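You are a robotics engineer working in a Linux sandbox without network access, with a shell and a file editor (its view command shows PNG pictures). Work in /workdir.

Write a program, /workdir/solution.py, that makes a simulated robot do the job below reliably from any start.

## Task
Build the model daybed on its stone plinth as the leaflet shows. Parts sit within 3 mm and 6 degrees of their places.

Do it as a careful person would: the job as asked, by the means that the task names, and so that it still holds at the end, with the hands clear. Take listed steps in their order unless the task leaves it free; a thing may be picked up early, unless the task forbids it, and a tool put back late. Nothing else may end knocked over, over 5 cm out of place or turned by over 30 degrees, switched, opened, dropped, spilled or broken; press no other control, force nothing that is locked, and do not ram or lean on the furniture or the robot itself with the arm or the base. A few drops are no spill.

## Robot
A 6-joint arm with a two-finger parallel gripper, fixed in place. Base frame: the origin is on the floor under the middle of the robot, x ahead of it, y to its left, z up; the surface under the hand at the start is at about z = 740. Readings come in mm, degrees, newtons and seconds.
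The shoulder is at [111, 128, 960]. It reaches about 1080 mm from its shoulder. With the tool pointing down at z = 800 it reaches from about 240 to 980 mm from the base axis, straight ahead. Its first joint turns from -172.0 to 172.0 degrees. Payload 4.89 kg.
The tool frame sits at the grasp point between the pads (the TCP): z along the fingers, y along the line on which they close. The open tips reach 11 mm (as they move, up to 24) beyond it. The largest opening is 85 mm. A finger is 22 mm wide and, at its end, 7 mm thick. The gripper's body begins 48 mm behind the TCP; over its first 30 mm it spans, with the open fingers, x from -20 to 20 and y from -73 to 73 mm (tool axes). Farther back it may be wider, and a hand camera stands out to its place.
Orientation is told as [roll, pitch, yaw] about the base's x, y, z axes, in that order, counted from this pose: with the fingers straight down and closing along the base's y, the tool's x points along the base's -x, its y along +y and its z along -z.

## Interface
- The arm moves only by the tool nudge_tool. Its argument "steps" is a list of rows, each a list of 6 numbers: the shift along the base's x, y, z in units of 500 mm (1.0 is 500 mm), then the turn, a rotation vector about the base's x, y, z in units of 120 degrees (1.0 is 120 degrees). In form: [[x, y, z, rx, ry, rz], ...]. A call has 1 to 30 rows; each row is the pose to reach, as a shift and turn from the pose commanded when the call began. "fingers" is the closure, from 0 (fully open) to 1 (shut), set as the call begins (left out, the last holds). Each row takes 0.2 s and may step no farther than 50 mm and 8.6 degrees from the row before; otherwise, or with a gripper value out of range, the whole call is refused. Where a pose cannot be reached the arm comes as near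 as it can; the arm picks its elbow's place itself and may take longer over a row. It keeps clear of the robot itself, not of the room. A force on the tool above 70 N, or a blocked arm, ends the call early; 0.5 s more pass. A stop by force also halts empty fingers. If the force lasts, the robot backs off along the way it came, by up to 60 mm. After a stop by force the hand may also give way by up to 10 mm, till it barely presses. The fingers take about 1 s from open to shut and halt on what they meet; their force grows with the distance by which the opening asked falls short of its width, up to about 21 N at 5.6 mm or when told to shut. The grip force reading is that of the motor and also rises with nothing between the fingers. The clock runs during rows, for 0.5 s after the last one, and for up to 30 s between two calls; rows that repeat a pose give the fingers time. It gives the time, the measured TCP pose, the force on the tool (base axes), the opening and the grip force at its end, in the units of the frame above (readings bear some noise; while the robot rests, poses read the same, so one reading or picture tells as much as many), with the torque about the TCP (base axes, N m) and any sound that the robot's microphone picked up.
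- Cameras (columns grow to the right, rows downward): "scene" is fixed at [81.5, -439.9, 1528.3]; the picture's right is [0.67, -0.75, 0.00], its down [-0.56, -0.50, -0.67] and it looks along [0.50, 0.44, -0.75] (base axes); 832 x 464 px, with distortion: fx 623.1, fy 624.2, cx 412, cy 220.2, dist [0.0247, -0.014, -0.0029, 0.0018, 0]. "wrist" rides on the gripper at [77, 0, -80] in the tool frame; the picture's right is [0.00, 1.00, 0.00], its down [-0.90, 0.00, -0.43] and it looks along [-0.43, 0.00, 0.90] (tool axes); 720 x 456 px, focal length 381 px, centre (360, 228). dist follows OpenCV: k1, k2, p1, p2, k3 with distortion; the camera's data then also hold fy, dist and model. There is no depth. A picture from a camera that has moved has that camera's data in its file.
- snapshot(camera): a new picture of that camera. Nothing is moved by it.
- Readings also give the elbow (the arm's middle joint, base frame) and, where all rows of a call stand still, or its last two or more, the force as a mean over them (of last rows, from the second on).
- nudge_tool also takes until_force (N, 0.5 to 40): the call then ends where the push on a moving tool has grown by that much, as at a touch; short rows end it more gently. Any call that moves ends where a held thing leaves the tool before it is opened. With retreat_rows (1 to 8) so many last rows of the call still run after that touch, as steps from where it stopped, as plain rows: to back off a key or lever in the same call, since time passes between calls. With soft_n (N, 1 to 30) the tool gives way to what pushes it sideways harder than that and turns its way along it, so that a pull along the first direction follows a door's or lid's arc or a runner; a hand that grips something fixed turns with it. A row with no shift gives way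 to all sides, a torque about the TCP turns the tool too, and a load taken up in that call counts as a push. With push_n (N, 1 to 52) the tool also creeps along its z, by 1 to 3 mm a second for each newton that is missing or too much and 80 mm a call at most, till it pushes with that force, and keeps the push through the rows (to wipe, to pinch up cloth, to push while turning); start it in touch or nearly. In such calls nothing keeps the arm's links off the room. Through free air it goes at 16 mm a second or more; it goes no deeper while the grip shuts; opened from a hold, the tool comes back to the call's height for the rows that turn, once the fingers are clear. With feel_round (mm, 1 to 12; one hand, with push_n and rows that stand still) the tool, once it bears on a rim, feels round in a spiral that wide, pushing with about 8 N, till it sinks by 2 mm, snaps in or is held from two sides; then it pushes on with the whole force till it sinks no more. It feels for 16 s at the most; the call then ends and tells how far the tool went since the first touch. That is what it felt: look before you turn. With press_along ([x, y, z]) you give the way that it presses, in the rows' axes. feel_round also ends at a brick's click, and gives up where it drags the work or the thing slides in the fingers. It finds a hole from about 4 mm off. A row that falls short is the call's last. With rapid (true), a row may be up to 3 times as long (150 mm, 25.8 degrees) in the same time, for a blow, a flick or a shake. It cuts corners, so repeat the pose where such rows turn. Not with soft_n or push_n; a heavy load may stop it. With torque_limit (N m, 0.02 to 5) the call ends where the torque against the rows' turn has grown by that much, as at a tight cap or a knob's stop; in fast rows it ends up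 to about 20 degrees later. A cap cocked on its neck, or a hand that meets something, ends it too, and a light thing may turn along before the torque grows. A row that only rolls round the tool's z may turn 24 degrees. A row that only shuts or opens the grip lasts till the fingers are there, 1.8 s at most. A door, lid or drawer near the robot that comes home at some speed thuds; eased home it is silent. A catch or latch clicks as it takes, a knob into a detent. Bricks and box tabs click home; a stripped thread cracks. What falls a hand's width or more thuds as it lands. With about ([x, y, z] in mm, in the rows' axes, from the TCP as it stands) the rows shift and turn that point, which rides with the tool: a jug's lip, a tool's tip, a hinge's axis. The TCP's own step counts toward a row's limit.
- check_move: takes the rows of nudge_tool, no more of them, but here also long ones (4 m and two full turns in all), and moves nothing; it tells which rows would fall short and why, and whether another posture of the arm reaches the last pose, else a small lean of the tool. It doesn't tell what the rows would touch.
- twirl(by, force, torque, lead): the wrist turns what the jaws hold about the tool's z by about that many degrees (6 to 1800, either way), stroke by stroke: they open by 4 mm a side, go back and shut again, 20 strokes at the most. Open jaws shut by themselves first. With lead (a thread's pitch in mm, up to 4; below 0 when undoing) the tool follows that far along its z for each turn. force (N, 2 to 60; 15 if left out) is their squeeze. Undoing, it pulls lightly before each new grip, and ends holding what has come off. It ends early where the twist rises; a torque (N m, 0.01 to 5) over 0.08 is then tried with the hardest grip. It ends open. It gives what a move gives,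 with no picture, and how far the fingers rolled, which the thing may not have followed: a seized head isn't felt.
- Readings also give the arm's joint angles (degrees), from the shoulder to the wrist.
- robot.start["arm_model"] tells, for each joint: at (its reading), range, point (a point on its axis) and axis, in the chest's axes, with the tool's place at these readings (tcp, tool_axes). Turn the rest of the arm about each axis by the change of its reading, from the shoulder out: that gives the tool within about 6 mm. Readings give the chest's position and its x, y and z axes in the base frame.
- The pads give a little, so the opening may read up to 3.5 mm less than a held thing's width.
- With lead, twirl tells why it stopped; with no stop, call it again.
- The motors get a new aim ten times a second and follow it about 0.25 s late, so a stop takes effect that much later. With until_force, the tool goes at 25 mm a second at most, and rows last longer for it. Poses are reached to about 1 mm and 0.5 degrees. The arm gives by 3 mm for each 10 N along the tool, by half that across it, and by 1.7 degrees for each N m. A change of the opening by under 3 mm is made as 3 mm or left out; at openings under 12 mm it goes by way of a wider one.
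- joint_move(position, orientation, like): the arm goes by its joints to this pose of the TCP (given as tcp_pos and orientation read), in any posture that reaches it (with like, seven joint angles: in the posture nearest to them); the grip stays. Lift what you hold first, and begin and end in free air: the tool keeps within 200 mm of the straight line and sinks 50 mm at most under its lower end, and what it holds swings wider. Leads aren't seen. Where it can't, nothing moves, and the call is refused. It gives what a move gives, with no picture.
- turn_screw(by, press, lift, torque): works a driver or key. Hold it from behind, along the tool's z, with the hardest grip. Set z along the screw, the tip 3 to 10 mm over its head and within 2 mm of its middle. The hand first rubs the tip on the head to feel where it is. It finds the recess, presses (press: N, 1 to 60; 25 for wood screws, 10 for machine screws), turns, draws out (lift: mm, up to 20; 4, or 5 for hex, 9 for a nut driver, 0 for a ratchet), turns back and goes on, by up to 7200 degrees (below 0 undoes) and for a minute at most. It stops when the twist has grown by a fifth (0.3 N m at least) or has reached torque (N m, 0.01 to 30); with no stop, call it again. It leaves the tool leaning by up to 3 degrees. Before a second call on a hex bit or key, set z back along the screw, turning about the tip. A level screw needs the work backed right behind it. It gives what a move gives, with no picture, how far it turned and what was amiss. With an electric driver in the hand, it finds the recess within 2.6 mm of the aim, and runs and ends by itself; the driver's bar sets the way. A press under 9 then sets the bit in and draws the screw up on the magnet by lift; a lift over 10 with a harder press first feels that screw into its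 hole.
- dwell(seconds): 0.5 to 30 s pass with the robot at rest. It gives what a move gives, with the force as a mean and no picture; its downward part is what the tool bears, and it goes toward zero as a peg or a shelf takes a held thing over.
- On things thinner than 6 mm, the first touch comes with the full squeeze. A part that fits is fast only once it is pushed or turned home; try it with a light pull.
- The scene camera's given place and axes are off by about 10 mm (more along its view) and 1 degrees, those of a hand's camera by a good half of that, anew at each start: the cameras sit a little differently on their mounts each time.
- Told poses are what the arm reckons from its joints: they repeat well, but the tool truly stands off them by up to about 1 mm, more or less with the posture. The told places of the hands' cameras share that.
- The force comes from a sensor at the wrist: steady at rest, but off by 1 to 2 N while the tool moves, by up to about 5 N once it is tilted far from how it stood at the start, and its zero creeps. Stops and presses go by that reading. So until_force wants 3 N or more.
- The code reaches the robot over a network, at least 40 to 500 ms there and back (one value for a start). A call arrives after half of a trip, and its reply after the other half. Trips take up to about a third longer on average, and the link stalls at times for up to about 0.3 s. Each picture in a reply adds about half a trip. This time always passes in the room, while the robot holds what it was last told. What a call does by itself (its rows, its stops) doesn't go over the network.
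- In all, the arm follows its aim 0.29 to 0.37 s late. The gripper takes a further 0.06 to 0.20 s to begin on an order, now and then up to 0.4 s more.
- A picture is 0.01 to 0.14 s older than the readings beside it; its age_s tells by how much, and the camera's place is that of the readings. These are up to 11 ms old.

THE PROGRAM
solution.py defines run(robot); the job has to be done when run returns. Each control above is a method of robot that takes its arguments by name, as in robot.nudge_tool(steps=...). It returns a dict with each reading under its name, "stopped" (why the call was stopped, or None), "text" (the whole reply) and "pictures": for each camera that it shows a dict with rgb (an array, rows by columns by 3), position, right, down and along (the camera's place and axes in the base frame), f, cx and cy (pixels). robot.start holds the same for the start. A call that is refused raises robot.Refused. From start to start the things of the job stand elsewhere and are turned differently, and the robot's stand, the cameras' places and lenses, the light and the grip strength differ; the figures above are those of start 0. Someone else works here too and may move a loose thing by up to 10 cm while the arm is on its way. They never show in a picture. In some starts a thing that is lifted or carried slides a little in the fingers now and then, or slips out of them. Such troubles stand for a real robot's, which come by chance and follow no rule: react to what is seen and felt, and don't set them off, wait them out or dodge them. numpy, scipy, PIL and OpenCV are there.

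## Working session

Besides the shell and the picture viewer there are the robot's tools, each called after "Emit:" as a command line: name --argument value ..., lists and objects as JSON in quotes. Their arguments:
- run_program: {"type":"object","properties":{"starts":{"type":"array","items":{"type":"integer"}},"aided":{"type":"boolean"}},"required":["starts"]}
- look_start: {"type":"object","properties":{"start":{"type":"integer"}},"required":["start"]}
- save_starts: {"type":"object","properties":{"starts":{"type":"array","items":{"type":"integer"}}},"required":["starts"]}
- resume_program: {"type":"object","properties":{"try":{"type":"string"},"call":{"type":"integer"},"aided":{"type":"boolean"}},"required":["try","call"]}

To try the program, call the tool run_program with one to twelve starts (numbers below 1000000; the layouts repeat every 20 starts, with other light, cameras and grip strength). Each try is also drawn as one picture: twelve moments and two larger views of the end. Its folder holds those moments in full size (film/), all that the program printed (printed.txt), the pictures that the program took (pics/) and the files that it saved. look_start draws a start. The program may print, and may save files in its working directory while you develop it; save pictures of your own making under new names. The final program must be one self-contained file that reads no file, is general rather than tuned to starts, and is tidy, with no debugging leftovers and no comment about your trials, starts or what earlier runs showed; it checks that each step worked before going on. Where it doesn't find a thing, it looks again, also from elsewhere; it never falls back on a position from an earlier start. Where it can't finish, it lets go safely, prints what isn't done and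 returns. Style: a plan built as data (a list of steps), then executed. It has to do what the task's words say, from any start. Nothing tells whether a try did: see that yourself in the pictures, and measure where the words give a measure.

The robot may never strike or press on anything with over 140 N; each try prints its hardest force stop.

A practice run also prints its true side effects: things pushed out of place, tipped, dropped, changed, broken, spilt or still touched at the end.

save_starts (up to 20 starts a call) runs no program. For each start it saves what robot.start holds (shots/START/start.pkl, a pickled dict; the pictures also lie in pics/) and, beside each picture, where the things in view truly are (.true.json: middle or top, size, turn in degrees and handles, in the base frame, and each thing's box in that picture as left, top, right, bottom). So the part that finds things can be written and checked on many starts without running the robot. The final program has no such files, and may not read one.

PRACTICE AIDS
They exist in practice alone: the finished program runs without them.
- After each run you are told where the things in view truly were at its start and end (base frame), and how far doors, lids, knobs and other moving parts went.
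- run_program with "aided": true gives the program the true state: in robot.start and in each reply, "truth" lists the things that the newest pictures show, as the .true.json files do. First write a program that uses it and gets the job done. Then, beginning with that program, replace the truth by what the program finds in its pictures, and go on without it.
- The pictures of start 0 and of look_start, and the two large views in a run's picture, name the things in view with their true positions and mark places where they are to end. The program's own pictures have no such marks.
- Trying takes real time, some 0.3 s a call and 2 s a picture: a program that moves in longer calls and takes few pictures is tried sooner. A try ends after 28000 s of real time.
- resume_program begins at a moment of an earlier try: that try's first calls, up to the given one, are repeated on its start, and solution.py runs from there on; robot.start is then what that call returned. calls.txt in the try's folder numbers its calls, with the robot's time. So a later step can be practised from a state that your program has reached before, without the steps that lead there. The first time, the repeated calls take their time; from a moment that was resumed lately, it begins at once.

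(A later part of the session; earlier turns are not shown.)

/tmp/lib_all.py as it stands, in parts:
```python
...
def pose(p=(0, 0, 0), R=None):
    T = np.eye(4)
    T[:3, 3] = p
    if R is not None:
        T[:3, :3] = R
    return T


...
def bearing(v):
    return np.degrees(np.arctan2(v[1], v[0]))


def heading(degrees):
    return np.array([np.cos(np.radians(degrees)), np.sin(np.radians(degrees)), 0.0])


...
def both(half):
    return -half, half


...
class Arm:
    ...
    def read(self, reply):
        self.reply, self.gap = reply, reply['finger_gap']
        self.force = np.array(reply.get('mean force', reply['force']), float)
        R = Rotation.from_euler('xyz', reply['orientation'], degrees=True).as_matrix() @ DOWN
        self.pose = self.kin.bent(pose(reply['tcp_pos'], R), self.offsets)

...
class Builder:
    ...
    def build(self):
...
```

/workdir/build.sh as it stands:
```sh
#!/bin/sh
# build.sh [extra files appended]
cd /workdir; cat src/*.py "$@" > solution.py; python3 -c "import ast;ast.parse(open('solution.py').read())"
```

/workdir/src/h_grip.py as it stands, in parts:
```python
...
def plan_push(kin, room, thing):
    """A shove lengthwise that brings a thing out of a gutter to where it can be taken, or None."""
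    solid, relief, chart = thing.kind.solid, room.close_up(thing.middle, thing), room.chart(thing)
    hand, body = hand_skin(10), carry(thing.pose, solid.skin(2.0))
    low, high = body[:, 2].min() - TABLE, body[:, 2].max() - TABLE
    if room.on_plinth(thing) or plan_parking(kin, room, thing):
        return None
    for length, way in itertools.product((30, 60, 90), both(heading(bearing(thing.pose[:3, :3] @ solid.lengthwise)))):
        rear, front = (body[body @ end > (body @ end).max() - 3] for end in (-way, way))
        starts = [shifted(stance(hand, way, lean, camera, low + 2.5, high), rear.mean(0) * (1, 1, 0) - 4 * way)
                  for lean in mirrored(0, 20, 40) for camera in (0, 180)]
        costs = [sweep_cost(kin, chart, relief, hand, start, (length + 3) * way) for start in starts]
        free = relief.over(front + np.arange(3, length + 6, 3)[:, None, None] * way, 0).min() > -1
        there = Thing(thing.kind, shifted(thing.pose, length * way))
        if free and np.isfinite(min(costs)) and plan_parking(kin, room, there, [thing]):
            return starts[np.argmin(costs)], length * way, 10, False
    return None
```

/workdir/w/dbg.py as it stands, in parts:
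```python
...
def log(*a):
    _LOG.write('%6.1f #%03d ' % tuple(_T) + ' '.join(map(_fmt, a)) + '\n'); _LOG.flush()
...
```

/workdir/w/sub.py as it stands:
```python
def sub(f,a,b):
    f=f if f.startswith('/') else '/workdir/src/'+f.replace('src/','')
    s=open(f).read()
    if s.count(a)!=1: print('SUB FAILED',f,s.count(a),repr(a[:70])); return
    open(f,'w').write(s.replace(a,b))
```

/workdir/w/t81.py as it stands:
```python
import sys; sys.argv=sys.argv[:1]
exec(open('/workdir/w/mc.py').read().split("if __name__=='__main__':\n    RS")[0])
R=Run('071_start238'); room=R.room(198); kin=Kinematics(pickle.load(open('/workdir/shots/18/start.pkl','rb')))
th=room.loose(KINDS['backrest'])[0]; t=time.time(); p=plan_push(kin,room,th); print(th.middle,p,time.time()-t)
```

```bash
cd /workdir && python3 - <<'E'
exec(open('w/sub.py').read())
sub('h_grip.py',"""    for length, way in itertools.product((30, 60, 90), both(heading(bearing(thing.pose[:3, :3] @ solid.lengthwise)))):
""","""    ways = both(heading(bearing(thing.pose[:3, :3] @ solid.lengthwise)))
    for length, way in itertools.product((30, 60, 90, 125, 160), ways):
""")
E
./build.sh w/dbg.py; python3 w/t81.py; python3 w/res.py 071_start238 198; tail -30 runs/071_start238/log.txt
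```

```text
[ 486.17 -644.14  744.  ] (array([[  -0.68,    0.73,    0.  ,  572.42],
       [   0.73,    0.68,    0.  , -733.75],
       [   0.  ,    0.  ,   -1.  ,  767.  ],
       [   0.  ,    0.  ,    0.  ,    1.  ]]), array([-85.32,  91.36,   0.  ]), 10, False) 20.597715377807617
071_start238 call 600 t 1207.2
1285.2 #213   check armrest [ 310.06 -616.45  760.  ] [ 0.03  0.32 -0.44 -0.   -0.   -0.22] 0.96
1285.2 #213   check backrest [ 486.18 -644.25  744.  ] [-0.26  0.09  0.22 -0.   -0.   -0.  ] 0.99
1285.2 #213   missing []
1285.2 #213 STEP backrest (0 47 58) None
1285.2 #213 PRINT Trying again: there is no way to take the backrest
1307.9 #217   check armrest [ 277.89 -648.46  760.  ] [ 0.45 -0.3  -0.46 -0.   -0.   -0.21] 0.89
1307.9 #217   check armrest [ 310.1  -616.13  760.  ] [ 0.34 -0.33 -0.75 -0.   -0.    0.28] 0.92
1307.9 #217   check backrest [ 485.92 -644.16  744.  ] [ 0.31  0.06  0.05 -0.   -0.    0.06] 0.97
1307.9 #217   missing []
1307.9 #217 STEP backrest (0 47 58) None
1307.9 #217 PRINT Trying again: there is no way to take the backrest
1331.2 #221   check armrest [ 310.44 -616.47  760.  ] [-0.27  0.14 -0.85 -0.   -0.    0.05] 0.90
1331.2 #221   check backrest [ 486.21 -644.08  744.  ] [-0.05  0.03  0.21 -0.   -0.   -0.03] 0.95
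1331.2 #221   missing []
1331.2 #221 STEP backrest (0 47 58) None
1331.2 #221 PRINT Trying again: there is no way to take the backrest
1352.3 #225   check armrest [ 278.34 -648.77  760.  ] [-1.06 -0.86 -0.67 -1.93  0.7   0.34] 0.96
1352.3 #225   check armrest [ 310.17 -616.33  760.  ] [-0.08  0.07 -0.77  0.   -0.   -0.39] 0.96
1352.3 #225   check backrest [ 486.17 -644.07  744.  ] [-0.24 -0.28  0.09 -0.   -0.   -0.02] 0.97
1352.3 #225   missing []
1352.3 #225 STEP backrest (0 47 58) None
1352.3 #225 PRINT Trying again: there is no way to take the backrest
1374.4 #229   check armrest [ 277.27 -649.63  760.  ] [ 1.26  0.69  0.06 -0.    0.   -0.14] 0.86
1374.4 #229   check armrest [ 310.09 -616.25  760.  ] [ 0.22 -1.08 -0.1  -1.68  0.4   0.38] 0.86
1374.4 #229   check backrest [ 485.94 -644.36  744.  ] [ 0.23  0.21  0.23 -0.   -0.    0.07] 0.96
1374.4 #229   missing []
1374.4 #229 STEP backrest (0 47 58) None
1374.4 #229 PRINT Trying again: there is no way to take the backrest
1374.4 #229 PRINT Giving up: there is no way to take the backrest. Not put in: backrest, armrest, armrest
1382.7 #229 END cpu 308.26 rss 290
```

Emit:
resume_program --try "071_start238" --call 600

```text
start 238: the program ran to its end; ended at 1557 s after 169 calls; force stops 0; side effects: none; picture: runs/073_start238/film.png
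truly, at the start (base frame, mm): stone plinth middle [467.0, -364.0, 748.0], turned -64.0 degrees; model leg middle [312.0, -587.0, 764.0], turned -35.0 degrees; model leg middle [494.0, -801.0, 773.0], turned -30.0 degrees; model leg middle [297.0, -733.0, 770.0], turned 55.0 degrees; model leg middle [249.0, -503.0, 770.0], turned 32.0 degrees; short apron middle [476.0, -747.0, 761.0], turned -135.0 degrees; long apron middle [589.0, -542.0, 756.0], turned -135.0 degrees; short apron middle [183.0, -736.0, 751.0], turned -33.0 degrees; long apron middle [624.0, -578.0, 756.0], turned -135.0 degrees; seat frame middle [684.0, -320.0, 746.0], turned -43.0 degrees; yellow model pad middle [738.0, -217.0, 746.0], turned -46.0 degrees; red model pad middle [801.0, -178.0, 746.0], turned -43.0 degrees; model backrest middle [663.0, -617.0, 764.0], turned -135.0 degrees; model armrest middle [310.0, -616.0, 760.0], turned -45.0 degrees; model armrest middle [278.0, -648.0, 760.0], turned -45.0 degrees; model bolster middle [353.0, -803.0, 747.0], turned 72.0 degrees
truly, at the end (base frame, mm): stone plinth middle [467.0, -365.0, 748.0], turned -64.0 degrees; model leg middle [471.0, -478.0, 776.0], turned -154.0 degrees; model leg middle [381.0, -291.0, 776.0], turned -154.0 degrees; long apron middle [426.0, -385.0, 785.0], turned -64.0 degrees; seat frame middle [466.0, -365.0, 802.0], turned -64.0 degrees; yellow model pad middle [449.0, -374.0, 810.0], turned -64.0 degrees; red model pad middle [484.0, -357.0, 810.0], turned -64.0 degrees; model backrest middle [508.0, -344.0, 820.0], turned -64.0 degrees; model armrest middle [416.0, -271.0, 816.0], turned 26.0 degrees; model armrest middle [507.0, -463.0, 816.0], turned 26.0 degrees; model bolster middle [429.0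, -287.0, 823.0], turned 116.0 degrees; model cushion middle [445.0, -318.0, 823.0], turned -157.0 degrees; model bolster middle [504.0, -442.0, 823.0], turned -63.0 degrees; model cushion middle [488.0, -410.0, 823.0], turned -66.0 degrees; model table middle [467.0, -365.0, 828.0], turned -64.0 degrees
Trying again: the armrest is not in the fingers
```

```bash
cd /workdir && grep -v "check\|model\|miss " runs/073_start238/log.txt | head -80; python3 w/res.py 071_start243 158; grep -n "STEP armrest" -A25 runs/071_start243/log.txt | grep -v "model\|check" | head -70
```

```text
1207.4 #000 STEP backrest (0 47 58) None
1207.4 #000   push [-85.32  91.36   0.  ]
1237.4 #000     shoving [-0.41  0.26  0.22] [-1.4  0.2 -0.5]
1243.5 #000     shoved [-87.31  93.55   0.62] [-0.9  0.1 -0.4]
1260.7 #004   missing []
1260.7 #004 STEP backrest (0 47 58) None
1260.7 #004   park backrest from [ 400. -554.  744.] cost 3.6 w29 tip[100, -2, 24] tilt 0/30 gaps 47/41 drop 0
1265.5 #005     confirm [ 0.38 -0.29  0.09] 0.00 1.00
1271.0 #005     took short 0.14 error [0.18 0.32 0.14] gap 28.90 force [-1.65  0.44 -0.34]
1272.7 #006     held [ 0.    0.01 -0.   -0.    0.34 -0.  ] 0.94 0.96 0.96
1275.3 #007     held [-0.    0.    0.16 -0.   -0.04 -0.  ] 0.99 1.00 1.00
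1279.6 #007   !stopped stopped in row 7: the force on the tool changed by as much as was asked; the commanded pose now lies on the row's line, as far along as the tool got
1279.6 #007     set down [ 0.15 -0.26 -0.97] [-2.8  2.   2. ]
1298.0 #011   missing []
1298.0 #011 STEP backrest (0 47 58) from [ 502. -636.  755.] cost 5.0 w8 tip[45, 0, 24] tilt 49/10 gaps 20/14 drop 0.0
1303.7 #012     confirm [0.54 0.58 0.02] 0.08 0.81
1310.2 #012     took short -0.11 error [-0.04  0.5   0.04] gap 8.10 force [ 0.33 -3.36 -1.93]
1311.8 #013     held [-0.    0.04  0.26  0.01 -0.92  0.01] 0.93 0.95 0.94
1316.6 #014     held [-0.   -0.   -1.33 -0.    0.72 -0.  ] 0.88 0.89 0.89
1329.3 #019     in short 1.01 force [-2.7  1.7  5.1] at [-0.2  -0.36 -0.26 -0.18  0.01 -0.21]
1338.0 #019     pressed -0.18 [-2.1  1.3  4.4]
1339.8 #020     inspect [-0.36 -0.16 -0.3  -0.54 -0.13 -0.17] 0.44 0.46
1339.8 #020 STEP armrest (-106 -5 58) from [ 278. -649.  760.] cost 2.5 w8 tip[0, 0, 30] tilt 0/0 gaps 26/20 drop 5.5
1345.2 #021     confirm [ 0.43  0.54 -0.01] 0.00 0.94
1350.3 #021     took short -0.26 error [-0.5  -0.69 -0.25] gap 8.10 force [-1.57 -0.3  -0.29]
1351.9 #022     held [-0.35  0.08  1.33  0.07 -1.16 -0.12] 0.88 0.91 0.91
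1355.1 #022   !stopped stopped in row 9: the held thing left the tool; the commanded pose is now the measured one
1355.1 #022   !short 227.61 39.21 : [0.1, 0.2, 960.1]
chest axes: [[1.0, 0.0001, 0.0], [-0.0001, 1.0, -0.0001], [0.0, 0.0001, 1.0]]
heard: thud
stopped in row 9: the held thing left the tool; the commanded pose is now the measured one
1355.1 #022   !travel [ -21.   -222.93   40.84   -0.01   -0.     -0.68] [-1.6 -0.4 -0.6] t: 1355.1
tcp_pos: [375.4, -464.5, 936.3]
orientation: [-0.5, 0.0, -13.4]
force: [-1.6, -0.4, -0.6]
wrist_torque: [0.05, -0.24, 0.0]
finger_gap: 0.0
gripper_force: 30.6
joint angles: [-69.5, 14.1, 0.0, 105.6, 120.2, 90.3, -56.1]
elbow: [103.0, -95.0, 1372.0]
joints allow a turn about the tool's z of
1355.1 #022   !lost armrest [ 375.93 -464.92  900.09] goal [ 415.81 -271.12  798.25] gap 0.00
1357.0 #022 PRINT Trying again: the armrest is not in the fingers
1370.8 #026   found armrest [ 353.35 -525.91  750.06] -42 tilt 109 0.91
1370.8 #026     seated 0.60 [ 0.47  0.13 -0.71  0.    0.01  0.04]
1370.8 #026     seated 0.45 [0.29 0.78 0.17 0.   0.01 1.6 ]
1370.8 #026     seated 0.20 [ 0.54  1.44  0.82  0.    0.01 -2.59]
1370.8 #026     seated 0.57 [-0.16 -0.38  1.04  0.    0.01 -1.94]
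1370.8 #026   missing []
1370.8 #026 STEP armrest (-106 -5 58) from [ 310. -616.  760.] cost 2.5 w8 tip[0, 0, 30] tilt 0/0 gaps 26/20 drop 5.5
1380.1 #027     confirm [ 0.2   0.15 -0.01] 0.43 0.93
1385.4 #027     took short -0.06 error [ 0.21 -0.06 -0.06] gap 8.10 force [-1.48  0.17 -0.45]
1387.0 #028     held [-0.    0.01 -0.47  0.    0.93  0.  ] 0.86 0.90 0.91
1392.2 #029     held [-0.    0.    0.56  0.   -0.43  0.  ] 0.92 0.93 0.95
1403.5 #033     in short -0.40 force [-1.4 -0.3 -0.4] at [ 0.61  0.08 -0.4  -0.14 -0.17 -0.16]
1412.0 #033   !stopped stopped in row 5: the force on the tool changed by as much as was asked; the commanded pose now lies on the row's line, as far along as the tool got
1412.0 #033     pressed 0.02 [-1.3 -0.5  0.7]
1413.7 #034     inspect [-5.59  2.2  -0.04  0.27  0.08 -0.43] 0.42 0.50
1430.1 #038     seated 0.52 [ 0.43 -0.21 -0.35  0.01  0.02  0.12]
1430.1 #038     seated 0.57 [-3.    6.81  1.49 10.1   6.98 -0.01]
1430.1 #038     seated 0.71 [ 0.07  0.27  0.68  0.    0.01 -0.1 ]
1430.1 #038     seated 0.57 [0.21 0.82 0.62 0.   0.02 1.68]
1430.1 #038     seated 0.48 [ 0.1   1.52  1.5   0.    0.02 -2.68]
1430.1 #038     seated 0.54 [-0.2  -0.32  1.57  0.    0.02 -1.05]
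1430.1 #038   missing []
1430.1 #038 STEP armrest (106 -5 58) None
1430.1 #038   park armrest from [ 353. -526.  750.] cost 3.7 w26 tip[33, -1, 23] tilt 19/30 gaps 44/38 drop 0
1448.5 #039     confirm [-0.21  0.31 -0.09] 0.21 0.79
1453.7 #039     took short 0.07 error [-0.24 -0.71  0.17] gap 26.00 force [-1.28 -1.79 -1.31]
1455.4 #040     held [-0.84  0.2   0.1  -0.13  0.89  0.07] 0.65 0.94 0.94
1464.5 #041     held [-0.    0.   -0.09 -0.    0.08  0.  ] 0.92 0.92 0.93
1468.7 #041   !stopped stopped in row 7: the force on the tool changed by as much as was asked; the commanded pose now lies on the row's line, as far along as the tool got
1468.7 #041     set down [-0.81 -0.43 -0.5 ] [-0.3 -2.2 -1.5]
1486.9 #045   missing []
1486.9 #045 STEP armrest (106 -5 58) from [ 682. -451.  752.] cost 7.3 w8 tip[33, 0, 30] tilt 47/0 gaps 26/20 drop 5.5
1498.2 #046     confirm [0.03 0.08 0.12] 0.01 0.94
1503.5 #046     took short -0.14 error [ 0.5   0.08 -0.18] gap 8.10 force [-2.3   2.64  2.11]
1505.2 #047     held [-0.    0.01 -0.29  0.    0.55 -0.  ] 0.99 0.99 1.00
1516.4 #048     held [-0.    0.02 -0.35  0.    1.02  0.01] 0.97 0.99 1.00
1525.7 #051     in short 0.50 force [-2.  -0.2  0. ] at [-0.   -0.18  0.45  0.12 -0.03 -0.06]
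071_start243 call 469 t 814.0
330: 753.8 #143 STEP armrest (-106 -5 58) from [605. -66. 760.] cost 2.5 w8 tip[0, 0, 30] tilt 0/0 gaps 26/20 drop 5.5
331- 760.8 #144     confirm [ 0.13 -0.03 -0.01] 0.17 0.82
332- 765.7 #144     took short -0.11 error [ 0.15 -0.26 -0.11] gap 7.90 force [0.27 0.02 0.1 ]
333- 767.3 #145     held [-4.92 -0.17  3.97  0.02  0.64 -0.1 ] 0.61 0.86 0.86
334- 772.2 #146     held [-0.   -0.01 -0.58  0.    0.97 -0.  ] 0.81 0.83 0.82
336- 773.6 #147     miss [0.41 0.58 0.29]
338- 776.8 #148     miss [3.13 0.18 0.12]
340- 778.7 #149     miss [0.63 0.37 0.71]
342- 780.8 #150     miss [0.28 0.37 0.8 ]
343- 783.3 #150     in short -0.72 force [0.4 0.6 0.1] at [-0.06  0.01 -0.72 -0.03 -0.12 -0.14]
344- 791.1 #150   !stopped stopped in row 5: the force on the tool changed by as much as was asked; the commanded pose now lies on the row's line, as far along as the tool got
345- 791.1 #150     pressed -0.60 [-0.1  0.   1. ]
347- 792.7 #151     inspect [-0.49  0.21  0.23  0.13  0.04  0.27] 0.44 0.47
348: 792.7 #151 STEP armrest (106 -5 58) from [ 605. -112.  759.] cost 2.7 w8 tip[0, 0, 30] tilt 3/0 gaps 26/20 drop 5.5
349- 796.9 #152     confirm [ 0.4   0.26 -0.01] 0.16 0.81
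350- 801.6 #152     took short 0.27 error [-0.14 -0.37  0.28] gap 7.90 force [-0.09 -0.14  0.46]
351- 803.2 #153     held [ -3.02  -0.48  -1.64   0.1  -14.83  -0.23] 0.30 0.74 0.74
352- 805.7 #154     held [ 3.13  0.06 -3.29  0.07 -0.12 -0.07] 0.70 0.85 0.85
354- 807.2 #155     miss [0.03 0.45 0.94]
356- 810.2 #156     miss [4.16 0.26 0.31]
358- 812.1 #157     miss [0.48 0.81 0.19]
360- 814.0 #158     miss [0.06 0.13 0.25]
361- 816.1 #158     in short 3.97 force [-2.9  1.1  5.4] at [-0.26 -0.12  2.78  0.21  0.06  0.21]
363- 818.9 #159     miss [4.73 0.5  0.19]
365- 820.8 #160     miss [0.57 0.42 0.35]
367- 822.7 #161     miss [0.19 0.54 0.49]
368- 824.9 #161     in short 3.13 force [-2.2  0.2  5.9] at [-0.2   0.61  1.81  0.2  -0.04  0.05]
369- 827.5 #162     held [ 0.3   0.34  1.82 -0.02 -0.02  0.06] 0.48 0.91 0.91
371- 828.9 #163     miss [0.4  0.21 0.61]
373- 831.7 #164     miss [3.4  0.02 0.81]
```

```bash
cd /workdir && cat w/res.py; cat w/dbg.py | head -80; sed -n 373,400p runs/071_start243/log.txt; sed -n 488,500p runs/071_start243/calls.txt | cut -c1-200
```

```text
# res.py RUN n [python lines]: builds solution.py that resumes after look n
exec(open('/workdir/w/rv.py').read().split("if __name__")[0])
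import base64,subprocess
R=Run(sys.argv[1]); n=int(sys.argv[2]); d=dict(R.S[n+1]); d['told']=None
calls=[l.split() for l in open(R.dir+'/calls.txt')]
call=[int(c[0]) for c in calls if c[-1]=='snapshot'][n-1]
src='\n'.join(sys.argv[3:])+'\n'+open('/workdir/w/chaos.py').read()+f'''
import base64
def run(robot):
    d=pickle.loads(base64.b64decode({base64.b64encode(pickle.dumps(d))!r}))
    b=Builder(robot); _B.append(b); room=b.room; b.arm.correct(d['seat'],d.get('offsets',np.zeros(2)),[]); b.arm.camera.tint=d['tint']; b.eyes.surveys=1
    room.plinth,room.bench=d['plinth'],d['bench']; S=room.bench
    room.things=[Thing(KINDS[k],T,None if i is None else PLAN[i]) for k,T,i in d['things']]
    room.holders=[(h,S) for h in HOLDERS]; room.clutter=[(WALLS,S),(OTHER_KIT,S),(LEAFLET,S@pose((0,40,0)))]
    b.eyes.find_plinth=b.eyes.find_bench=lambda: None
    survey=b.eyes.survey
    def once(): b.eyes.survey=survey
    b.eyes.survey=once
    if 'STOP' in globals(): del PLAN[STOP:]
    b.build(); log('END')
'''
open('/tmp/res_extra.py','w').write(src)
subprocess.run(['/workdir/build.sh','w/dbg.py','/tmp/res_extra.py']); print(os.path.basename(R.dir),'call',call,'t',R.S[n]['t'])


import pickle, time  #DBG
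np.set_printoptions(precision=2, suppress=True, linewidth=200)
_LOG = open('log.txt', 'w')
_T = [0.0, 0]
def _fmt(a):
    if isinstance(a, (float, np.floating)): return '%.2f' % a
    if isinstance(a, tuple): return '(' + ' '.join(map(_fmt, a)) + ')'
    return str(a)
def log(*a):
    _LOG.write('%6.1f #%03d ' % tuple(_T) + ' '.join(map(_fmt, a)) + '\n'); _LOG.flush()
def describe(m):
    a, b = m.thing.pose @ m.grip.tool, m.goal @ m.grip.tool
    tip = m.grip.tool[:3, 3] + tip_reach(m.grip.width) * m.grip.tool[:3, 2]
    return f"from {m.thing.middle.round()} cost {m.cost:.1f} w{m.grip.width:.0f} tip{tip.round().astype(int).tolist()} tilt {slope(-a[:3,2]):.0f}/{slope(-b[:3,2]):.0f} gaps {m.take_gap}/{m.leave_gap} drop {m.drop}"
_read, _look, _print = Arm.read, Arm.look, print
_STATE = open('state.pkl', 'wb')
_B = []
def _r(self, reply):
    _T[0] = reply['t']; _read(self, reply)
    if reply.get('stopped') and 'grown' not in reply['stopped'] and 'touch' not in reply['stopped']: log('  !stopped', reply['stopped'][:150])
    if reply.get('sound') : log('  !sound', reply['sound'])
def _l(self):
    v = _look(self); _T[1] += 1
    b = _B[0]; room = b.room
    pickle.dump(dict(n=_T[1], t=_T[0], told=v.told, gap=v.gap, seat=self.camera.seat, offsets=self.offsets, tint=self.camera.tint, pose=self.pose, plinth=room.plinth, bench=room.bench,
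                     things=[(t.kind.name, t.pose, PLAN.index(t.built) if t.built else None) for t in room.things],
                     held=b.hands.move and (b.hands.move.thing.kind.name, b.hands.hold, b.hands.move.grip.width, b.hands.move.goal)), _STATE); _STATE.flush()
    return v
Arm.read, Arm.look = _r, _l
def print(*a):
    log('PRINT', *a); _print(*a)
def run(robot):
    _B.append(Builder(robot)); _B[0].build(); log('END cpu', time.process_time(), 'rss', __import__('resource').getrusage(0).ru_maxrss // 1024)
_TRUTH = []
_ainit = Arm.__init__
def _ai(self, robot):
    class Spy:
        def __getattr__(s, name): return getattr(robot, name)
        def snapshot(s, **k):
            r = robot.snapshot(**k); t = r.get('truth')
            if t: _TRUTH.append(t['things'] if isinstance(t, dict) else t)
            return r
    _ainit(self, Spy())
Arm.__init__ = _ai
_stock = Eyes.take_stock
def _ts(self, views, *a):
    t0 = time.process_time(); _stock(self, views, *a)
    if len(views) > 10: log('  rss', __import__('resource').getrusage(0).ru_maxrss // 1024)
    if time.process_time() - t0 > 15: log('  slow stock', time.process_time() - t0)
    seen = {tuple(t['centre']): t for L in _TRUTH[-len(views):] for t in L if 'centre' in t and 'plinth' not in t['name']}
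    for c, t in seen.items():
        mine = [th for th in self.room.things if th.kind.name.split()[-1] in t['name'] and (th.kind.name.split()[0] in t['name'] or 'table' in t['name'])]
        th = min(mine, key=lambda th: np.linalg.norm(th.middle - c), default=None)
        if th is None or np.linalg.norm(th.middle - c) > 3 or abs(slope(th.pose[:3, 2]) - t['tilt']) > 8:
            log('  TRUTH', t['name'], np.array(c), t['yaw'], 'tilt', t['tilt'], 'mine', th and (th.middle.round(), round(slope(th.pose[:3, 2]))))
Eyes.take_stock = _ts
 831.7 #164     miss [3.4  0.02 0.81]
 833.6 #165     model [-0.06 -0.06  0.04] 0.01 0.79
 833.6 #165     miss [0.57 0.03 0.47]
 836.6 #165     in short 3.00 force [-1.2 -0.1  4.5] at [-2.57  0.12  1.87  0.21  0.06  0.01]
 844.8 #165   !stopped stopped in row 5: the force on the tool changed by as much as was asked; the commanded pose now lies on the row's line, as far along as the tool got
 844.8 #165     pressed 4.49 [0.7 0.4 0.7]
 846.3 #165 PRINT Trying again: the armrest stands proud
 858.3 #169     model [-0.24 -0.53 -0.37] 0.04 0.56
 858.3 #169   check low table [626.48 184.8  827.62] [ 0.09  0.63 -0.83 -0.   -0.    0.17] 0.50
 858.3 #169     seated 0.45 [ 0.09  0.63 -0.83  0.    0.    0.17]
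 858.3 #169   check armrest [618.98  78.94 815.64] [-5.45 -4.63 -1.06 -2.19  8.71 -0.06] 0.43
 858.3 #169     seated 0.24 [-5.45 -4.63 -1.06 -2.19  8.71 -0.06]
 858.3 #169   check bolster [628.67 270.77 822.86] [ 0.25  0.6  -0.02  0.   -0.   -0.44] 0.61
 858.3 #169     seated 0.56 [ 0.25  0.6  -0.02  0.    0.   -0.44]
 858.3 #169   check bolster [624.28  98.82 822.89] [-0.26  0.17  0.05  0.    0.    0.03] 0.63
 858.3 #169     seated 0.65 [-0.26  0.17  0.05  0.    0.    0.03]
 858.3 #169   check cushion [625.2  134.81 821.23] [ 1.04  0.08  0.62  0.   -0.    0.5 ] 0.63
 858.3 #169     seated 0.41 [ 1.04  0.08  0.62  0.   -0.    0.5 ]
 858.3 #169   check cushion [627.75 234.78 821.22] [0.35 0.57 1.13 0.   0.   0.3 ] 0.69
 858.3 #169     seated 0.46 [0.35 0.57 1.13 0.   0.   0.3 ]
 858.3 #169   missing []
 878.8 #173     model [ 0.22  0.14 -0.19] 0.03 0.63
 878.8 #173   check low table [626.69 184.93 827.43] [-0.08  0.5  -0.56 -0.   -0.    0.05] 0.55
 878.8 #173     seated 0.51 [-0.08  0.5  -0.56  0.01 -0.    0.05]
 878.8 #173   check bolster [628.85 270.91 822.67] [ 0.09  0.45  0.44  0.    0.   -0.2 ] 0.62
 878.8 #173     seated 0.56 [ 0.09  0.45  0.44  0.01 -0.   -0.2 ]
 878.8 #173   check bolster [624.53  98.96 822.69] [-0.49 -0.17  0.17 -0.   -0.    0.39] 0.70
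 878.8 #173     seated 0.64 [-0.49 -0.17  0.17  0.01 -0.    0.39]
488 835.1 s nudge_tool
489 836.6 s nudge_tool
490 838.6 s nudge_tool
491 840.0 s nudge_tool
492 842.0 s nudge_tool
493 843.2 s nudge_tool
494 844.8 s nudge_tool
495 846.3 s nudge_tool
496 849.0 s nudge_tool
497 849.1 s snapshot
498 851.6 s nudge_tool
499 851.7 s snapshot
500 854.9 s nudge_tool
```

```bash
cd /workdir && python3 - <<'E'
s=open('w/res.py').read()
s=s.replace("    b.build(); log('END')","    if 'PRE' in globals(): PRE(b)\n    b.build(); log('END')")
open('w/res.py','w').write(s)
E
python3 w/res.py 071_start243 165 "def PRE(b):" "    t=[t for t in b.room.things if t.built is PLAN[-1]][0]; t.pose,t.built=shifted(t.pose,5.5*Z),None"
```

```text
071_start243 call 487 t 833.6
```

Emit:
resume_program --try "071_start243" --call 495

```text
start 243: the program crashed; ended at 846 s after 0 calls; force stops 0; side effects: none; picture: runs/074_start243/film.png
truly, at the start (base frame, mm): stone plinth middle [626.0, 185.0, 748.0], turned -92.0 degrees; model leg middle [769.0, 17.0, 770.0], turned -104.0 degrees; model leg middle [526.0, -137.0, 770.0], turned 76.0 degrees; model leg middle [724.0, -127.0, 770.0], turned 95.0 degrees; model leg middle [470.0, 140.0, 770.0], turned -146.0 degrees; short apron middle [925.0, -171.0, 751.0], turned -70.0 degrees; long apron middle [750.0, 183.0, 756.0], turned -90.0 degrees; short apron middle [838.0, -49.0, 754.0], turned -149.0 degrees; long apron middle [800.0, 183.0, 756.0], turned -90.0 degrees; seat frame middle [633.0, 412.0, 746.0], turned 3.0 degrees; yellow model pad middle [671.0, 517.0, 746.0], turned 3.0 degrees; red model pad middle [709.0, 586.0, 746.0], turned 176.0 degrees; model backrest middle [855.0, 183.0,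 764.0], turned -90.0 degrees; model armrest middle [605.0, -66.0, 760.0], turned 0.0 degrees; model armrest middle [605.0, -112.0, 760.0], turned 0.0 degrees; model bolster middle [729.0, -67.0, 747.0], turned -94.0 degrees
truly, at the end (base frame, mm): stone plinth middle [626.0, 185.0, 748.0], turned -92.0 degrees; model leg middle [669.0, 80.0, 776.0], turned 179.0 degrees; model leg middle [584.0, 291.0, 776.0], turned 89.0 degrees; model leg middle [579.0, 83.0, 776.0], turned -1.0 degrees; short apron middle [623.0, 81.0, 785.0], turned 179.0 degrees; long apron middle [581.0, 186.0, 785.0], turned 88.0 degrees; seat frame middle [627.0, 186.0, 802.0], turned -91.0 degrees; yellow model pad middle [607.0, 187.0, 810.0], turned 89.0 degrees; red model pad middle [645.0, 186.0, 810.0], turned -91.0 degrees; model backrest middle [674.0, 184.0, 820.0], turned 89.0 degrees; model armrest middle [624.0, 292.0, 816.0], turned -1.0 degrees; model armrest middle [614.0, 80.0, 823.0], turned -2.0 degrees; model bolster middle [629.0, 272.0, 823.0], turned -91.0 degrees; model cushion middle [626.0, 135.0, 823.0], turned 89.0 degrees; model bolster middle [624.0, 99.0, 823.0], turned 89.0 degrees; model cushion middle [628.0, 236.0, 823.0], turned -91.0 degrees
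Traceback (most recent call last):
  File "solution.py", line 2783, in run
    b=Builder(robot); _B.append(b); room=b.room; b.arm.correct(d['seat'],d.get('offsets',np.zeros(2)),[]); b.arm.camera.tint=d['tint']; b.eyes.surveys=1
  File "solution.py", line 2490, in __init__
    self.arm = Arm(robot)
               ~~~^^^^^^^
  File "solution.py", line 2731, in _ai
    _ainit(self, Spy())
    ~~~~~~^^^^^^^^^^^^^
  File "solution.py", line 882, in __init__
    self.camera = Camera(table_chroma(robot.start['pictures']['wrist']['rgb']))
                                      ~~~~~~~~~~~~~~~~~~~~~~~^^^^^^^^^
KeyError: 'wrist'
```

Emit:
resume_program --try "071_start243" --call 497

```text
start 243: the program ran to its end; ended at 1435 s after 361 calls; force stops 0; side effects: none; picture: runs/075_start243/film.png
truly, at the start (base frame, mm): stone plinth middle [626.0, 185.0, 748.0], turned -92.0 degrees; model leg middle [769.0, 17.0, 770.0], turned -104.0 degrees; model leg middle [526.0, -137.0, 770.0], turned 76.0 degrees; model leg middle [724.0, -127.0, 770.0], turned 95.0 degrees; model leg middle [470.0, 140.0, 770.0], turned -146.0 degrees; short apron middle [925.0, -171.0, 751.0], turned -70.0 degrees; long apron middle [750.0, 183.0, 756.0], turned -90.0 degrees; short apron middle [838.0, -49.0, 754.0], turned -149.0 degrees; long apron middle [800.0, 183.0, 756.0], turned -90.0 degrees; seat frame middle [633.0, 412.0, 746.0], turned 3.0 degrees; yellow model pad middle [671.0, 517.0, 746.0], turned 3.0 degrees; red model pad middle [709.0, 586.0, 746.0], turned 176.0 degrees; model backrest middle [855.0, 183.0, 764.0], turned -90.0 degrees; model armrest middle [605.0, -66.0, 760.0], turned 0.0 degrees; model armrest middle [605.0, -112.0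, 760.0], turned 0.0 degrees; model bolster middle [729.0, -67.0, 747.0], turned -94.0 degrees
truly, at the end (base frame, mm): stone plinth middle [626.0, 185.0, 748.0], turned -92.0 degrees; model leg middle [669.0, 80.0, 776.0], turned 179.0 degrees; model leg middle [584.0, 290.0, 776.0], turned 89.0 degrees; model leg middle [579.0, 82.0, 776.0], turned -1.0 degrees; long apron middle [672.0, 184.0, 785.0], turned 89.0 degrees; short apron middle [623.0, 81.0, 785.0], turned 179.0 degrees; long apron middle [581.0, 186.0, 785.0], turned 88.0 degrees; seat frame middle [626.0, 185.0, 802.0], turned -91.0 degrees; yellow model pad middle [607.0, 186.0, 810.0], turned 89.0 degrees; red model pad middle [645.0, 184.0, 810.0], turned -91.0 degrees; model backrest middle [674.0, 183.0, 820.0], turned 89.0 degrees; model armrest middle [623.0, 290.0, 816.0], turned -2.0 degrees; model armrest middle [618.0, 79.0, 816.0], turned -1.0 degrees; model bolster middle [629.0, 270.0, 823.0], turned -92.0 degrees; model cushion middle [626.0, 134.0, 823.0], turned 89.0 degrees; model bolster middle [623.0, 98.0, 823.0], turned 89.0 degrees
Trying again: the armrest stands proud
Trying again: the armrest does not go in
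Trying again: the armrest stands proud
Trying again: the armrest does not go in
Trying again: the armrest lies a little differently
Trying again: the armrest does not sit in the fingers as it should
Trying again: the armrest is not where it was
Trying again: the armrest is not where it was
Trying again: the armrest does not sit in the fingers as it should
```

```bash
cd /workdir && grep -v "check\|model\|seated" runs/075_start243/log.txt | cut -c1-170 | head -190
```

```text
 849.1 #000 STEP armrest (106 -5 58) from [619.  79. 822.] cost 2.5 w8 tip[0, 0, 30] tilt 0/0 gaps 26/20 drop 5.5
 853.8 #001     confirm [-0.88 -0.63 -0.  ] 0.00 0.30
 858.5 #001     took short -0.23 error [-0.18 -0.24 -0.22] gap 7.90 force [-0.07 -0.2  -0.01]
 860.1 #002     held [-0.28 -0.06 -1.69  0.02  3.84 -0.18] 0.60 0.75 0.75
 861.5 #003     held [-0.    0.    0.2  -0.    0.46  0.  ] 0.74 0.75 0.76
 863.0 #004     miss [0.23 0.28 0.66]
 866.1 #005     miss [3.91 0.08 0.4 ]
 868.0 #006     miss [0.22 0.36 0.19]
 870.1 #006     in short 1.66 force [-0.3  0.6  3. ] at [0.36 0.12 1.14 0.17 0.26 0.43]
 877.3 #006   !stopped stopped in row 3: the force on the tool changed by as much as was asked; the commanded pose now lies on the row's line, as far along as the tool go
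 877.3 #006     pressed 8.44 [0.7 0.  1. ]
 878.9 #006 PRINT Trying again: the armrest stands proud
 878.9 #006 STEP armrest (106 -5 58) from [619.  79. 824.] cost 2.5 w8 tip[0, 0, 30] tilt 0/0 gaps 26/20 drop 5.5
 880.2 #007     confirm [ 1.39 -0.28 -0.01] 0.36 0.32
 885.1 #007     took short 0.43 error [0.19 0.02 0.43] gap 7.90 force [-0.16  0.01  0.02]
 886.7 #008     held [ 2.28 -0.26 -1.69  0.08  7.01 -0.07] 0.48 0.73 0.73
 888.4 #009     held [ -5.97   0.15   1.35  -0.13 -12.18   0.12] 0.40 0.82 0.82
 890.6 #010     miss [0.1  0.79 0.34]
 893.5 #011     miss [4.09 0.45 0.62]
 895.4 #012     miss [0.37 0.19 0.44]
 897.8 #012   !stopped stopped in row 4: the force on the tool changed by as much as was asked; the commanded pose now lies on the row's line, as far along as the tool go
 897.8 #012     in short 2.43 force [0.4 0.2 0.9] at [-0.04  0.27  2.43 -0.09  0.01  0.26]
 900.6 #013     miss [4.06 0.16 0.26]
 902.5 #014     miss [0.58 0.24 0.26]
 904.5 #015     miss [0.06 0.62 0.04]
 906.4 #016     miss [0.36 0.44 0.15]
 908.4 #016     in short 3.66 force [-0.9  0.2  5.8] at [-0.54 -0.15  2.25  0.01  0.    0.23]
 911.0 #017     held [ 0.   -0.03  0.68  0.    3.73 -0.01] 0.78 0.84 0.84
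 912.5 #018     miss [0.23 0.62 0.29]
 915.5 #019     miss [4.33 0.63 0.07]
 917.4 #020     miss [0.63 0.77 0.33]
 919.4 #021     miss [0.15 0.45 0.69]
 922.5 #021     in short 4.60 force [-0.1  0.4  6.4] at [-1.23  0.13  3.07  0.32  0.14 -0.21]
 925.0 #022     miss [3.39 0.22 0.52]
 926.9 #023     miss [0.26 0.71 0.13]
 928.7 #024     miss [0.41 0.2  0.38]
 931.8 #024     in short 3.52 force [-0.1 -0.6  4.5] at [ 1.81  0.68  2.48  0.32  0.24 -0.11]
 934.4 #025     held [ 0.   -0.01  1.18  0.   -1.89 -0.  ] 0.82 0.84 0.87
 935.9 #026     miss [0.77 0.81 0.46]
 938.9 #027     miss [3.57 0.15 0.23]
 940.8 #028     miss [1.01 0.6  0.7 ]
 942.9 #029     miss [0.04 0.31 0.34]
 946.0 #029     in short 3.91 force [1.3 1.4 6. ] at [ 1.13 -0.85  2.47  0.21 -0.25  0.34]
 948.7 #030     miss [3.76 0.21 0.51]
 950.7 #031     miss [0.12 0.2  0.41]
 953.7 #031     in short 3.39 force [-0.2 -0.6  5.4] at [ 0.23  1.24  2.14  0.03  0.55 -0.15]
 956.5 #032     held [ 0.   -0.02  0.34  0.   -2.02 -0.  ] 0.78 0.82 0.87
 958.0 #033     miss [0.3  0.25 0.72]
 958.0 #033 PRINT Trying again: the armrest does not go in
 961.2 #034     held [ 0.   -0.02  0.09  0.    0.04 -0.  ] 0.80 0.82 0.84
 965.2 #034   !stopped stopped in row 7: the force on the tool changed by as much as was asked; the commanded pose now lies on the row's line, as far along as the tool go
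 965.2 #034     set down [ 0.4   0.19 -0.4 ] [0.1 0.6 0.4]
 981.9 #038   missing []
1004.5 #042   missing []
1019.9 #042   !stopped stopped in row 3: the force on the tool changed by as much as was asked; the commanded pose now lies on the row's line, as far along as the tool go
1019.9 #042     pressed 9.01 [ 0.3 -0.8  0.5]
1021.5 #042 PRINT Trying again: the armrest stands proud
1021.5 #042 STEP armrest (106 -5 58) from [619.  80. 824.] cost 2.5 w8 tip[0, 0, 30] tilt 0/0 gaps 26/20 drop 5.5
1022.9 #043     confirm [-0.34 -0.58 -0.03] 0.38 0.29
1027.7 #043     took short -0.08 error [ 0.07 -0.32 -0.07] gap 7.90 force [-0.02 -0.66 -0.09]
1029.2 #044     held [-0.   -0.   -0.88  0.   -2.17 -0.  ] 0.66 0.76 0.72
1030.8 #045     held [-0.   -0.01  0.11  0.   -0.07 -0.  ] 0.74 0.74 0.73
1032.3 #046     miss [0.26 0.29 0.39]
1035.3 #047     miss [4.12 0.23 0.04]
1037.2 #048     miss [0.16 0.42 0.59]
1039.4 #048     in short 4.69 force [-1.7 -1.   6.8] at [ 0.4   0.39  3.07  0.18 -0.3   0.07]
1042.1 #049     miss [3.44 0.38 0.91]
1044.2 #050     miss [0.8  0.82 0.73]
1046.0 #051     miss [0.17 0.2  0.1 ]
1048.4 #051   !stopped stopped in row 4: the force on the tool changed by as much as was asked; the commanded pose now lies on the row's line, as far along as the tool go
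1048.4 #051     in short 3.16 force [ 0.2 -0.5  0.7] at [ 0.04  0.19  3.1  -0.2   0.01  0.08]
1051.0 #052     held [-0.   -0.02  0.15  0.   -0.06 -0.  ] 0.74 0.74 0.73
1052.4 #053     miss [0.13 0.51 0.76]
1055.3 #054     miss [3.98 0.6  0.39]
1057.3 #055     miss [0.21 1.   0.29]
1059.2 #056     miss [0.36 0.67 0.26]
1061.2 #057     miss [0.1  0.48 0.13]
1064.3 #057     in short 4.32 force [ 0.5 -1.2  5.1] at [-1.37 -0.31  3.07 -0.3  -0.09  0.23]
1067.1 #058     miss [3.71 0.4  0.75]
1069.1 #059     miss [0.18 0.47 0.11]
1072.4 #059     in short 4.50 force [-2.3 -0.6  6.3] at [ 1.62  0.47  2.97 -0.01 -0.1   0.3 ]
1075.2 #060     held [-3.67 -0.11  0.24 -0.02  0.57 -0.04] 0.66 0.79 0.79
1076.7 #061     miss [0.05 0.65 0.16]
1080.0 #062     miss [3.73 0.11 0.01]
1082.0 #063     miss [0.7  0.33 0.09]
1084.0 #064     miss [0.64 0.58 0.26]
1085.9 #065     miss [0.15 0.75 0.22]
1090.5 #065     in short 4.72 force [-1.  -0.2  7.1] at [ 0.27 -0.83  2.77  0.2   0.09 -0.14]
1093.2 #066     miss [3.51 1.18 0.28]
1095.2 #067     miss [0.3  0.48 0.19]
1098.5 #067     in short 3.88 force [-0.3 -0.7  5.1] at [ 0.39  0.4   2.5   0.1  -0.1  -0.17]
1101.3 #068     held [-0.   -0.   -0.06 -0.    1.7  -0.  ] 0.76 0.75 0.77
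1102.9 #069     miss [0.62 0.65 0.13]
1102.9 #069 PRINT Trying again: the armrest does not go in
1106.2 #070     held [-0.    0.   -1.02  0.    0.14  0.  ] 0.78 0.79 0.79
1110.0 #070     set down [ 0.69  0.3  -0.5 ] [ 0.3 -0.1  2.6]
1125.4 #074   missing []
1151.7 #078   missing []
1151.7 #078 STEP armrest (106 -5 58) from [617.  77. 823.] cost 3.9 w8 tip[0, 0, 30] tilt 12/10 gaps 15/20 drop 5.5
1162.7 #079     confirm [ 8.82 -0.18 -0.02] 0.29 0.42
1162.7 #079 PRINT Trying again: the armrest lies a little differently
1162.7 #079 STEP armrest (106 -5 58) from [626.  76. 823.] cost 3.9 w8 tip[0, 0, 30] tilt 12/10 gaps 15/20 drop 5.5
1164.2 #080     confirm [-1.08  0.12  0.  ] 0.35 0.39
1169.2 #080     took short -0.45 error [-0.92 -0.19 -0.13] gap 8.80 force [0.34 0.6  0.45]
1170.8 #081     held [ 5.99  0.23 -0.8  -0.25  0.74  0.06] 0.47 0.66 0.66
1170.8 #081 PRINT Trying again: the armrest does not sit in the fingers as it should
1173.7 #082     held [ 0.   -0.   -0.09 -0.   -0.1  -0.  ] 0.59 0.58 0.66
1177.5 #082   !stopped stopped in row 7: the force on the tool changed by as much as was asked; the commanded pose now lies on the row's line, as far along as the tool go
1177.5 #082     set down [0.17 1.56 3.13] [ 0.2 -1.  -0.7]
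1194.1 #086   missing []
1194.1 #086 STEP armrest (106 -5 58) None
1194.1 #086   park armrest from [618.  75. 816.] cost 4.2 w67 tip[14, 2, 30] tilt 30/20 gaps 79/79 drop 0
1207.6 #087     confirm [0.58 1.32 0.01] 2.89 0.24
1207.6 #087 PRINT Trying again: the armrest is not where it was
1222.4 #091   missing []
1222.4 #091 STEP armrest (106 -5 58) None
1222.4 #091   park armrest from [619.  76. 823.] cost 9.1 w19 tip[-48, 4, 14] tilt 35/23 gaps 37/31 drop 5
1245.8 #092     confirm [-0.59  0.46 -0.  ] 0.50 0.24
1245.8 #092 PRINT Trying again: the armrest is not where it was
1261.0 #096   missing []
1261.0 #096 STEP armrest (106 -5 58) from [619.  76. 823.] cost 4.1 w8 tip[0, 0, 30] tilt 15/10 gaps 15/20 drop 5.5
1269.9 #097     confirm [ 0.22  0.4  -0.01] 0.35 0.40
1274.7 #097     took short -0.04 error [-0.22 -0.13  0.57] gap 8.80 force [ 0.16  0.87 -0.34]
1276.2 #098     held [ 0.6   0.3  -3.52 -0.15 -7.31  0.14] 0.34 0.59 0.59
1276.2 #098 PRINT Trying again: the armrest does not sit in the fingers as it should
1279.3 #099     held [-1.73 -0.12  0.55 -0.12 -1.01 -0.25] 0.57 0.69 0.69
1282.9 #099   !stopped stopped in row 7: the force on the tool changed by as much as was asked; the commanded pose now lies on the row's line, as far along as the tool go
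1282.9 #099     set down [0.72 0.71 4.73] [ 0.2 -0.1  0.4]
1299.5 #103   missing []
1299.5 #103 STEP armrest (106 -5 58) None
1299.5 #103   park armrest from [616.  77. 813.] cost 8.8 w11 tip[-43, 1, 20] tilt 0/35 gaps 29/23 drop 5
1314.5 #104     confirm [ 0.61 -0.27 -0.03] 0.18 0.31
1320.3 #104     took short -0.55 error [-0.15 -0.41 -0.56] gap 7.90 force [-0.24 -0.02  0.67]
1330.2 #106     set down [ 0.48 -1.32 -1.85] [ 0.  -0.2 -0.2]
1346.3 #110   missing []
1346.3 #110 STEP armrest (106 -5 58) None
1346.3 #110   park armrest from [461. 410. 745.] cost 2.5 w26 tip[33, 2, 23] tilt 2/30 gaps 44/38 drop 0
1351.6 #111     confirm [-0.1   0.12 -0.33] 0.05 0.63
1356.5 #111     took short -0.24 error [-0.18  0.59 -0.25] gap 26.00 force [-0.35  0.43  0.16]
1358.1 #112     held [ 0.17 -0.4   1.16  0.21 -1.16  0.34] 0.39 0.76 0.76
1363.5 #113     held [ 0.    0.01 -0.1   0.   -0.16  0.  ] 0.77 0.78 0.79
1367.4 #113     set down [-0.13  0.52 -0.36] [-0.6 -0.6  2.1]
1384.3 #117   missing []
1384.3 #117 STEP armrest (106 -5 58) from [799.  57. 753.] cost 6.2 w8 tip[33, 0, 30] tilt 38/0 gaps 26/20 drop 5.5
1387.3 #118     confirm [ 0.17 -0.27  0.05] 0.53 0.80
1392.6 #118     took short -0.61 error [ 0.3   0.03 -0.39] gap 7.90 force [ 0.35 -1.17 -0.41]
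1394.2 #119     held [ 0.69 -0.15  0.7   0.14 -2.14 -0.21] 0.53 0.92 0.92
1397.5 #120     held [0.   0.03 0.66 0.   0.16 0.01] 0.91 0.93 0.94
1399.0 #121     miss [0.06 0.61 0.17]
1401.8 #122     miss [3.97 0.13 0.54]
1403.6 #123     miss [0.18 0.28 0.2 ]
1405.7 #123     in short 0.14 force [-0.7 -0.1 -0.4] at [ 0.48 -0.34  0.05  0.1  -0.16  0.03]
1414.0 #123   !stopped stopped in row 5: the force on the tool changed by as much as was asked; the commanded pose now lies on the row's line, as far along as the tool go
1414.0 #123     pressed -0.30 [-0.3 -0.1  0.7]
1415.6 #124     inspect [ 0.13 -0.08 -0.38  0.04  0.04  0.24] 0.37 0.40
1429.6 #128   missing []
1434.5 #128 END
```

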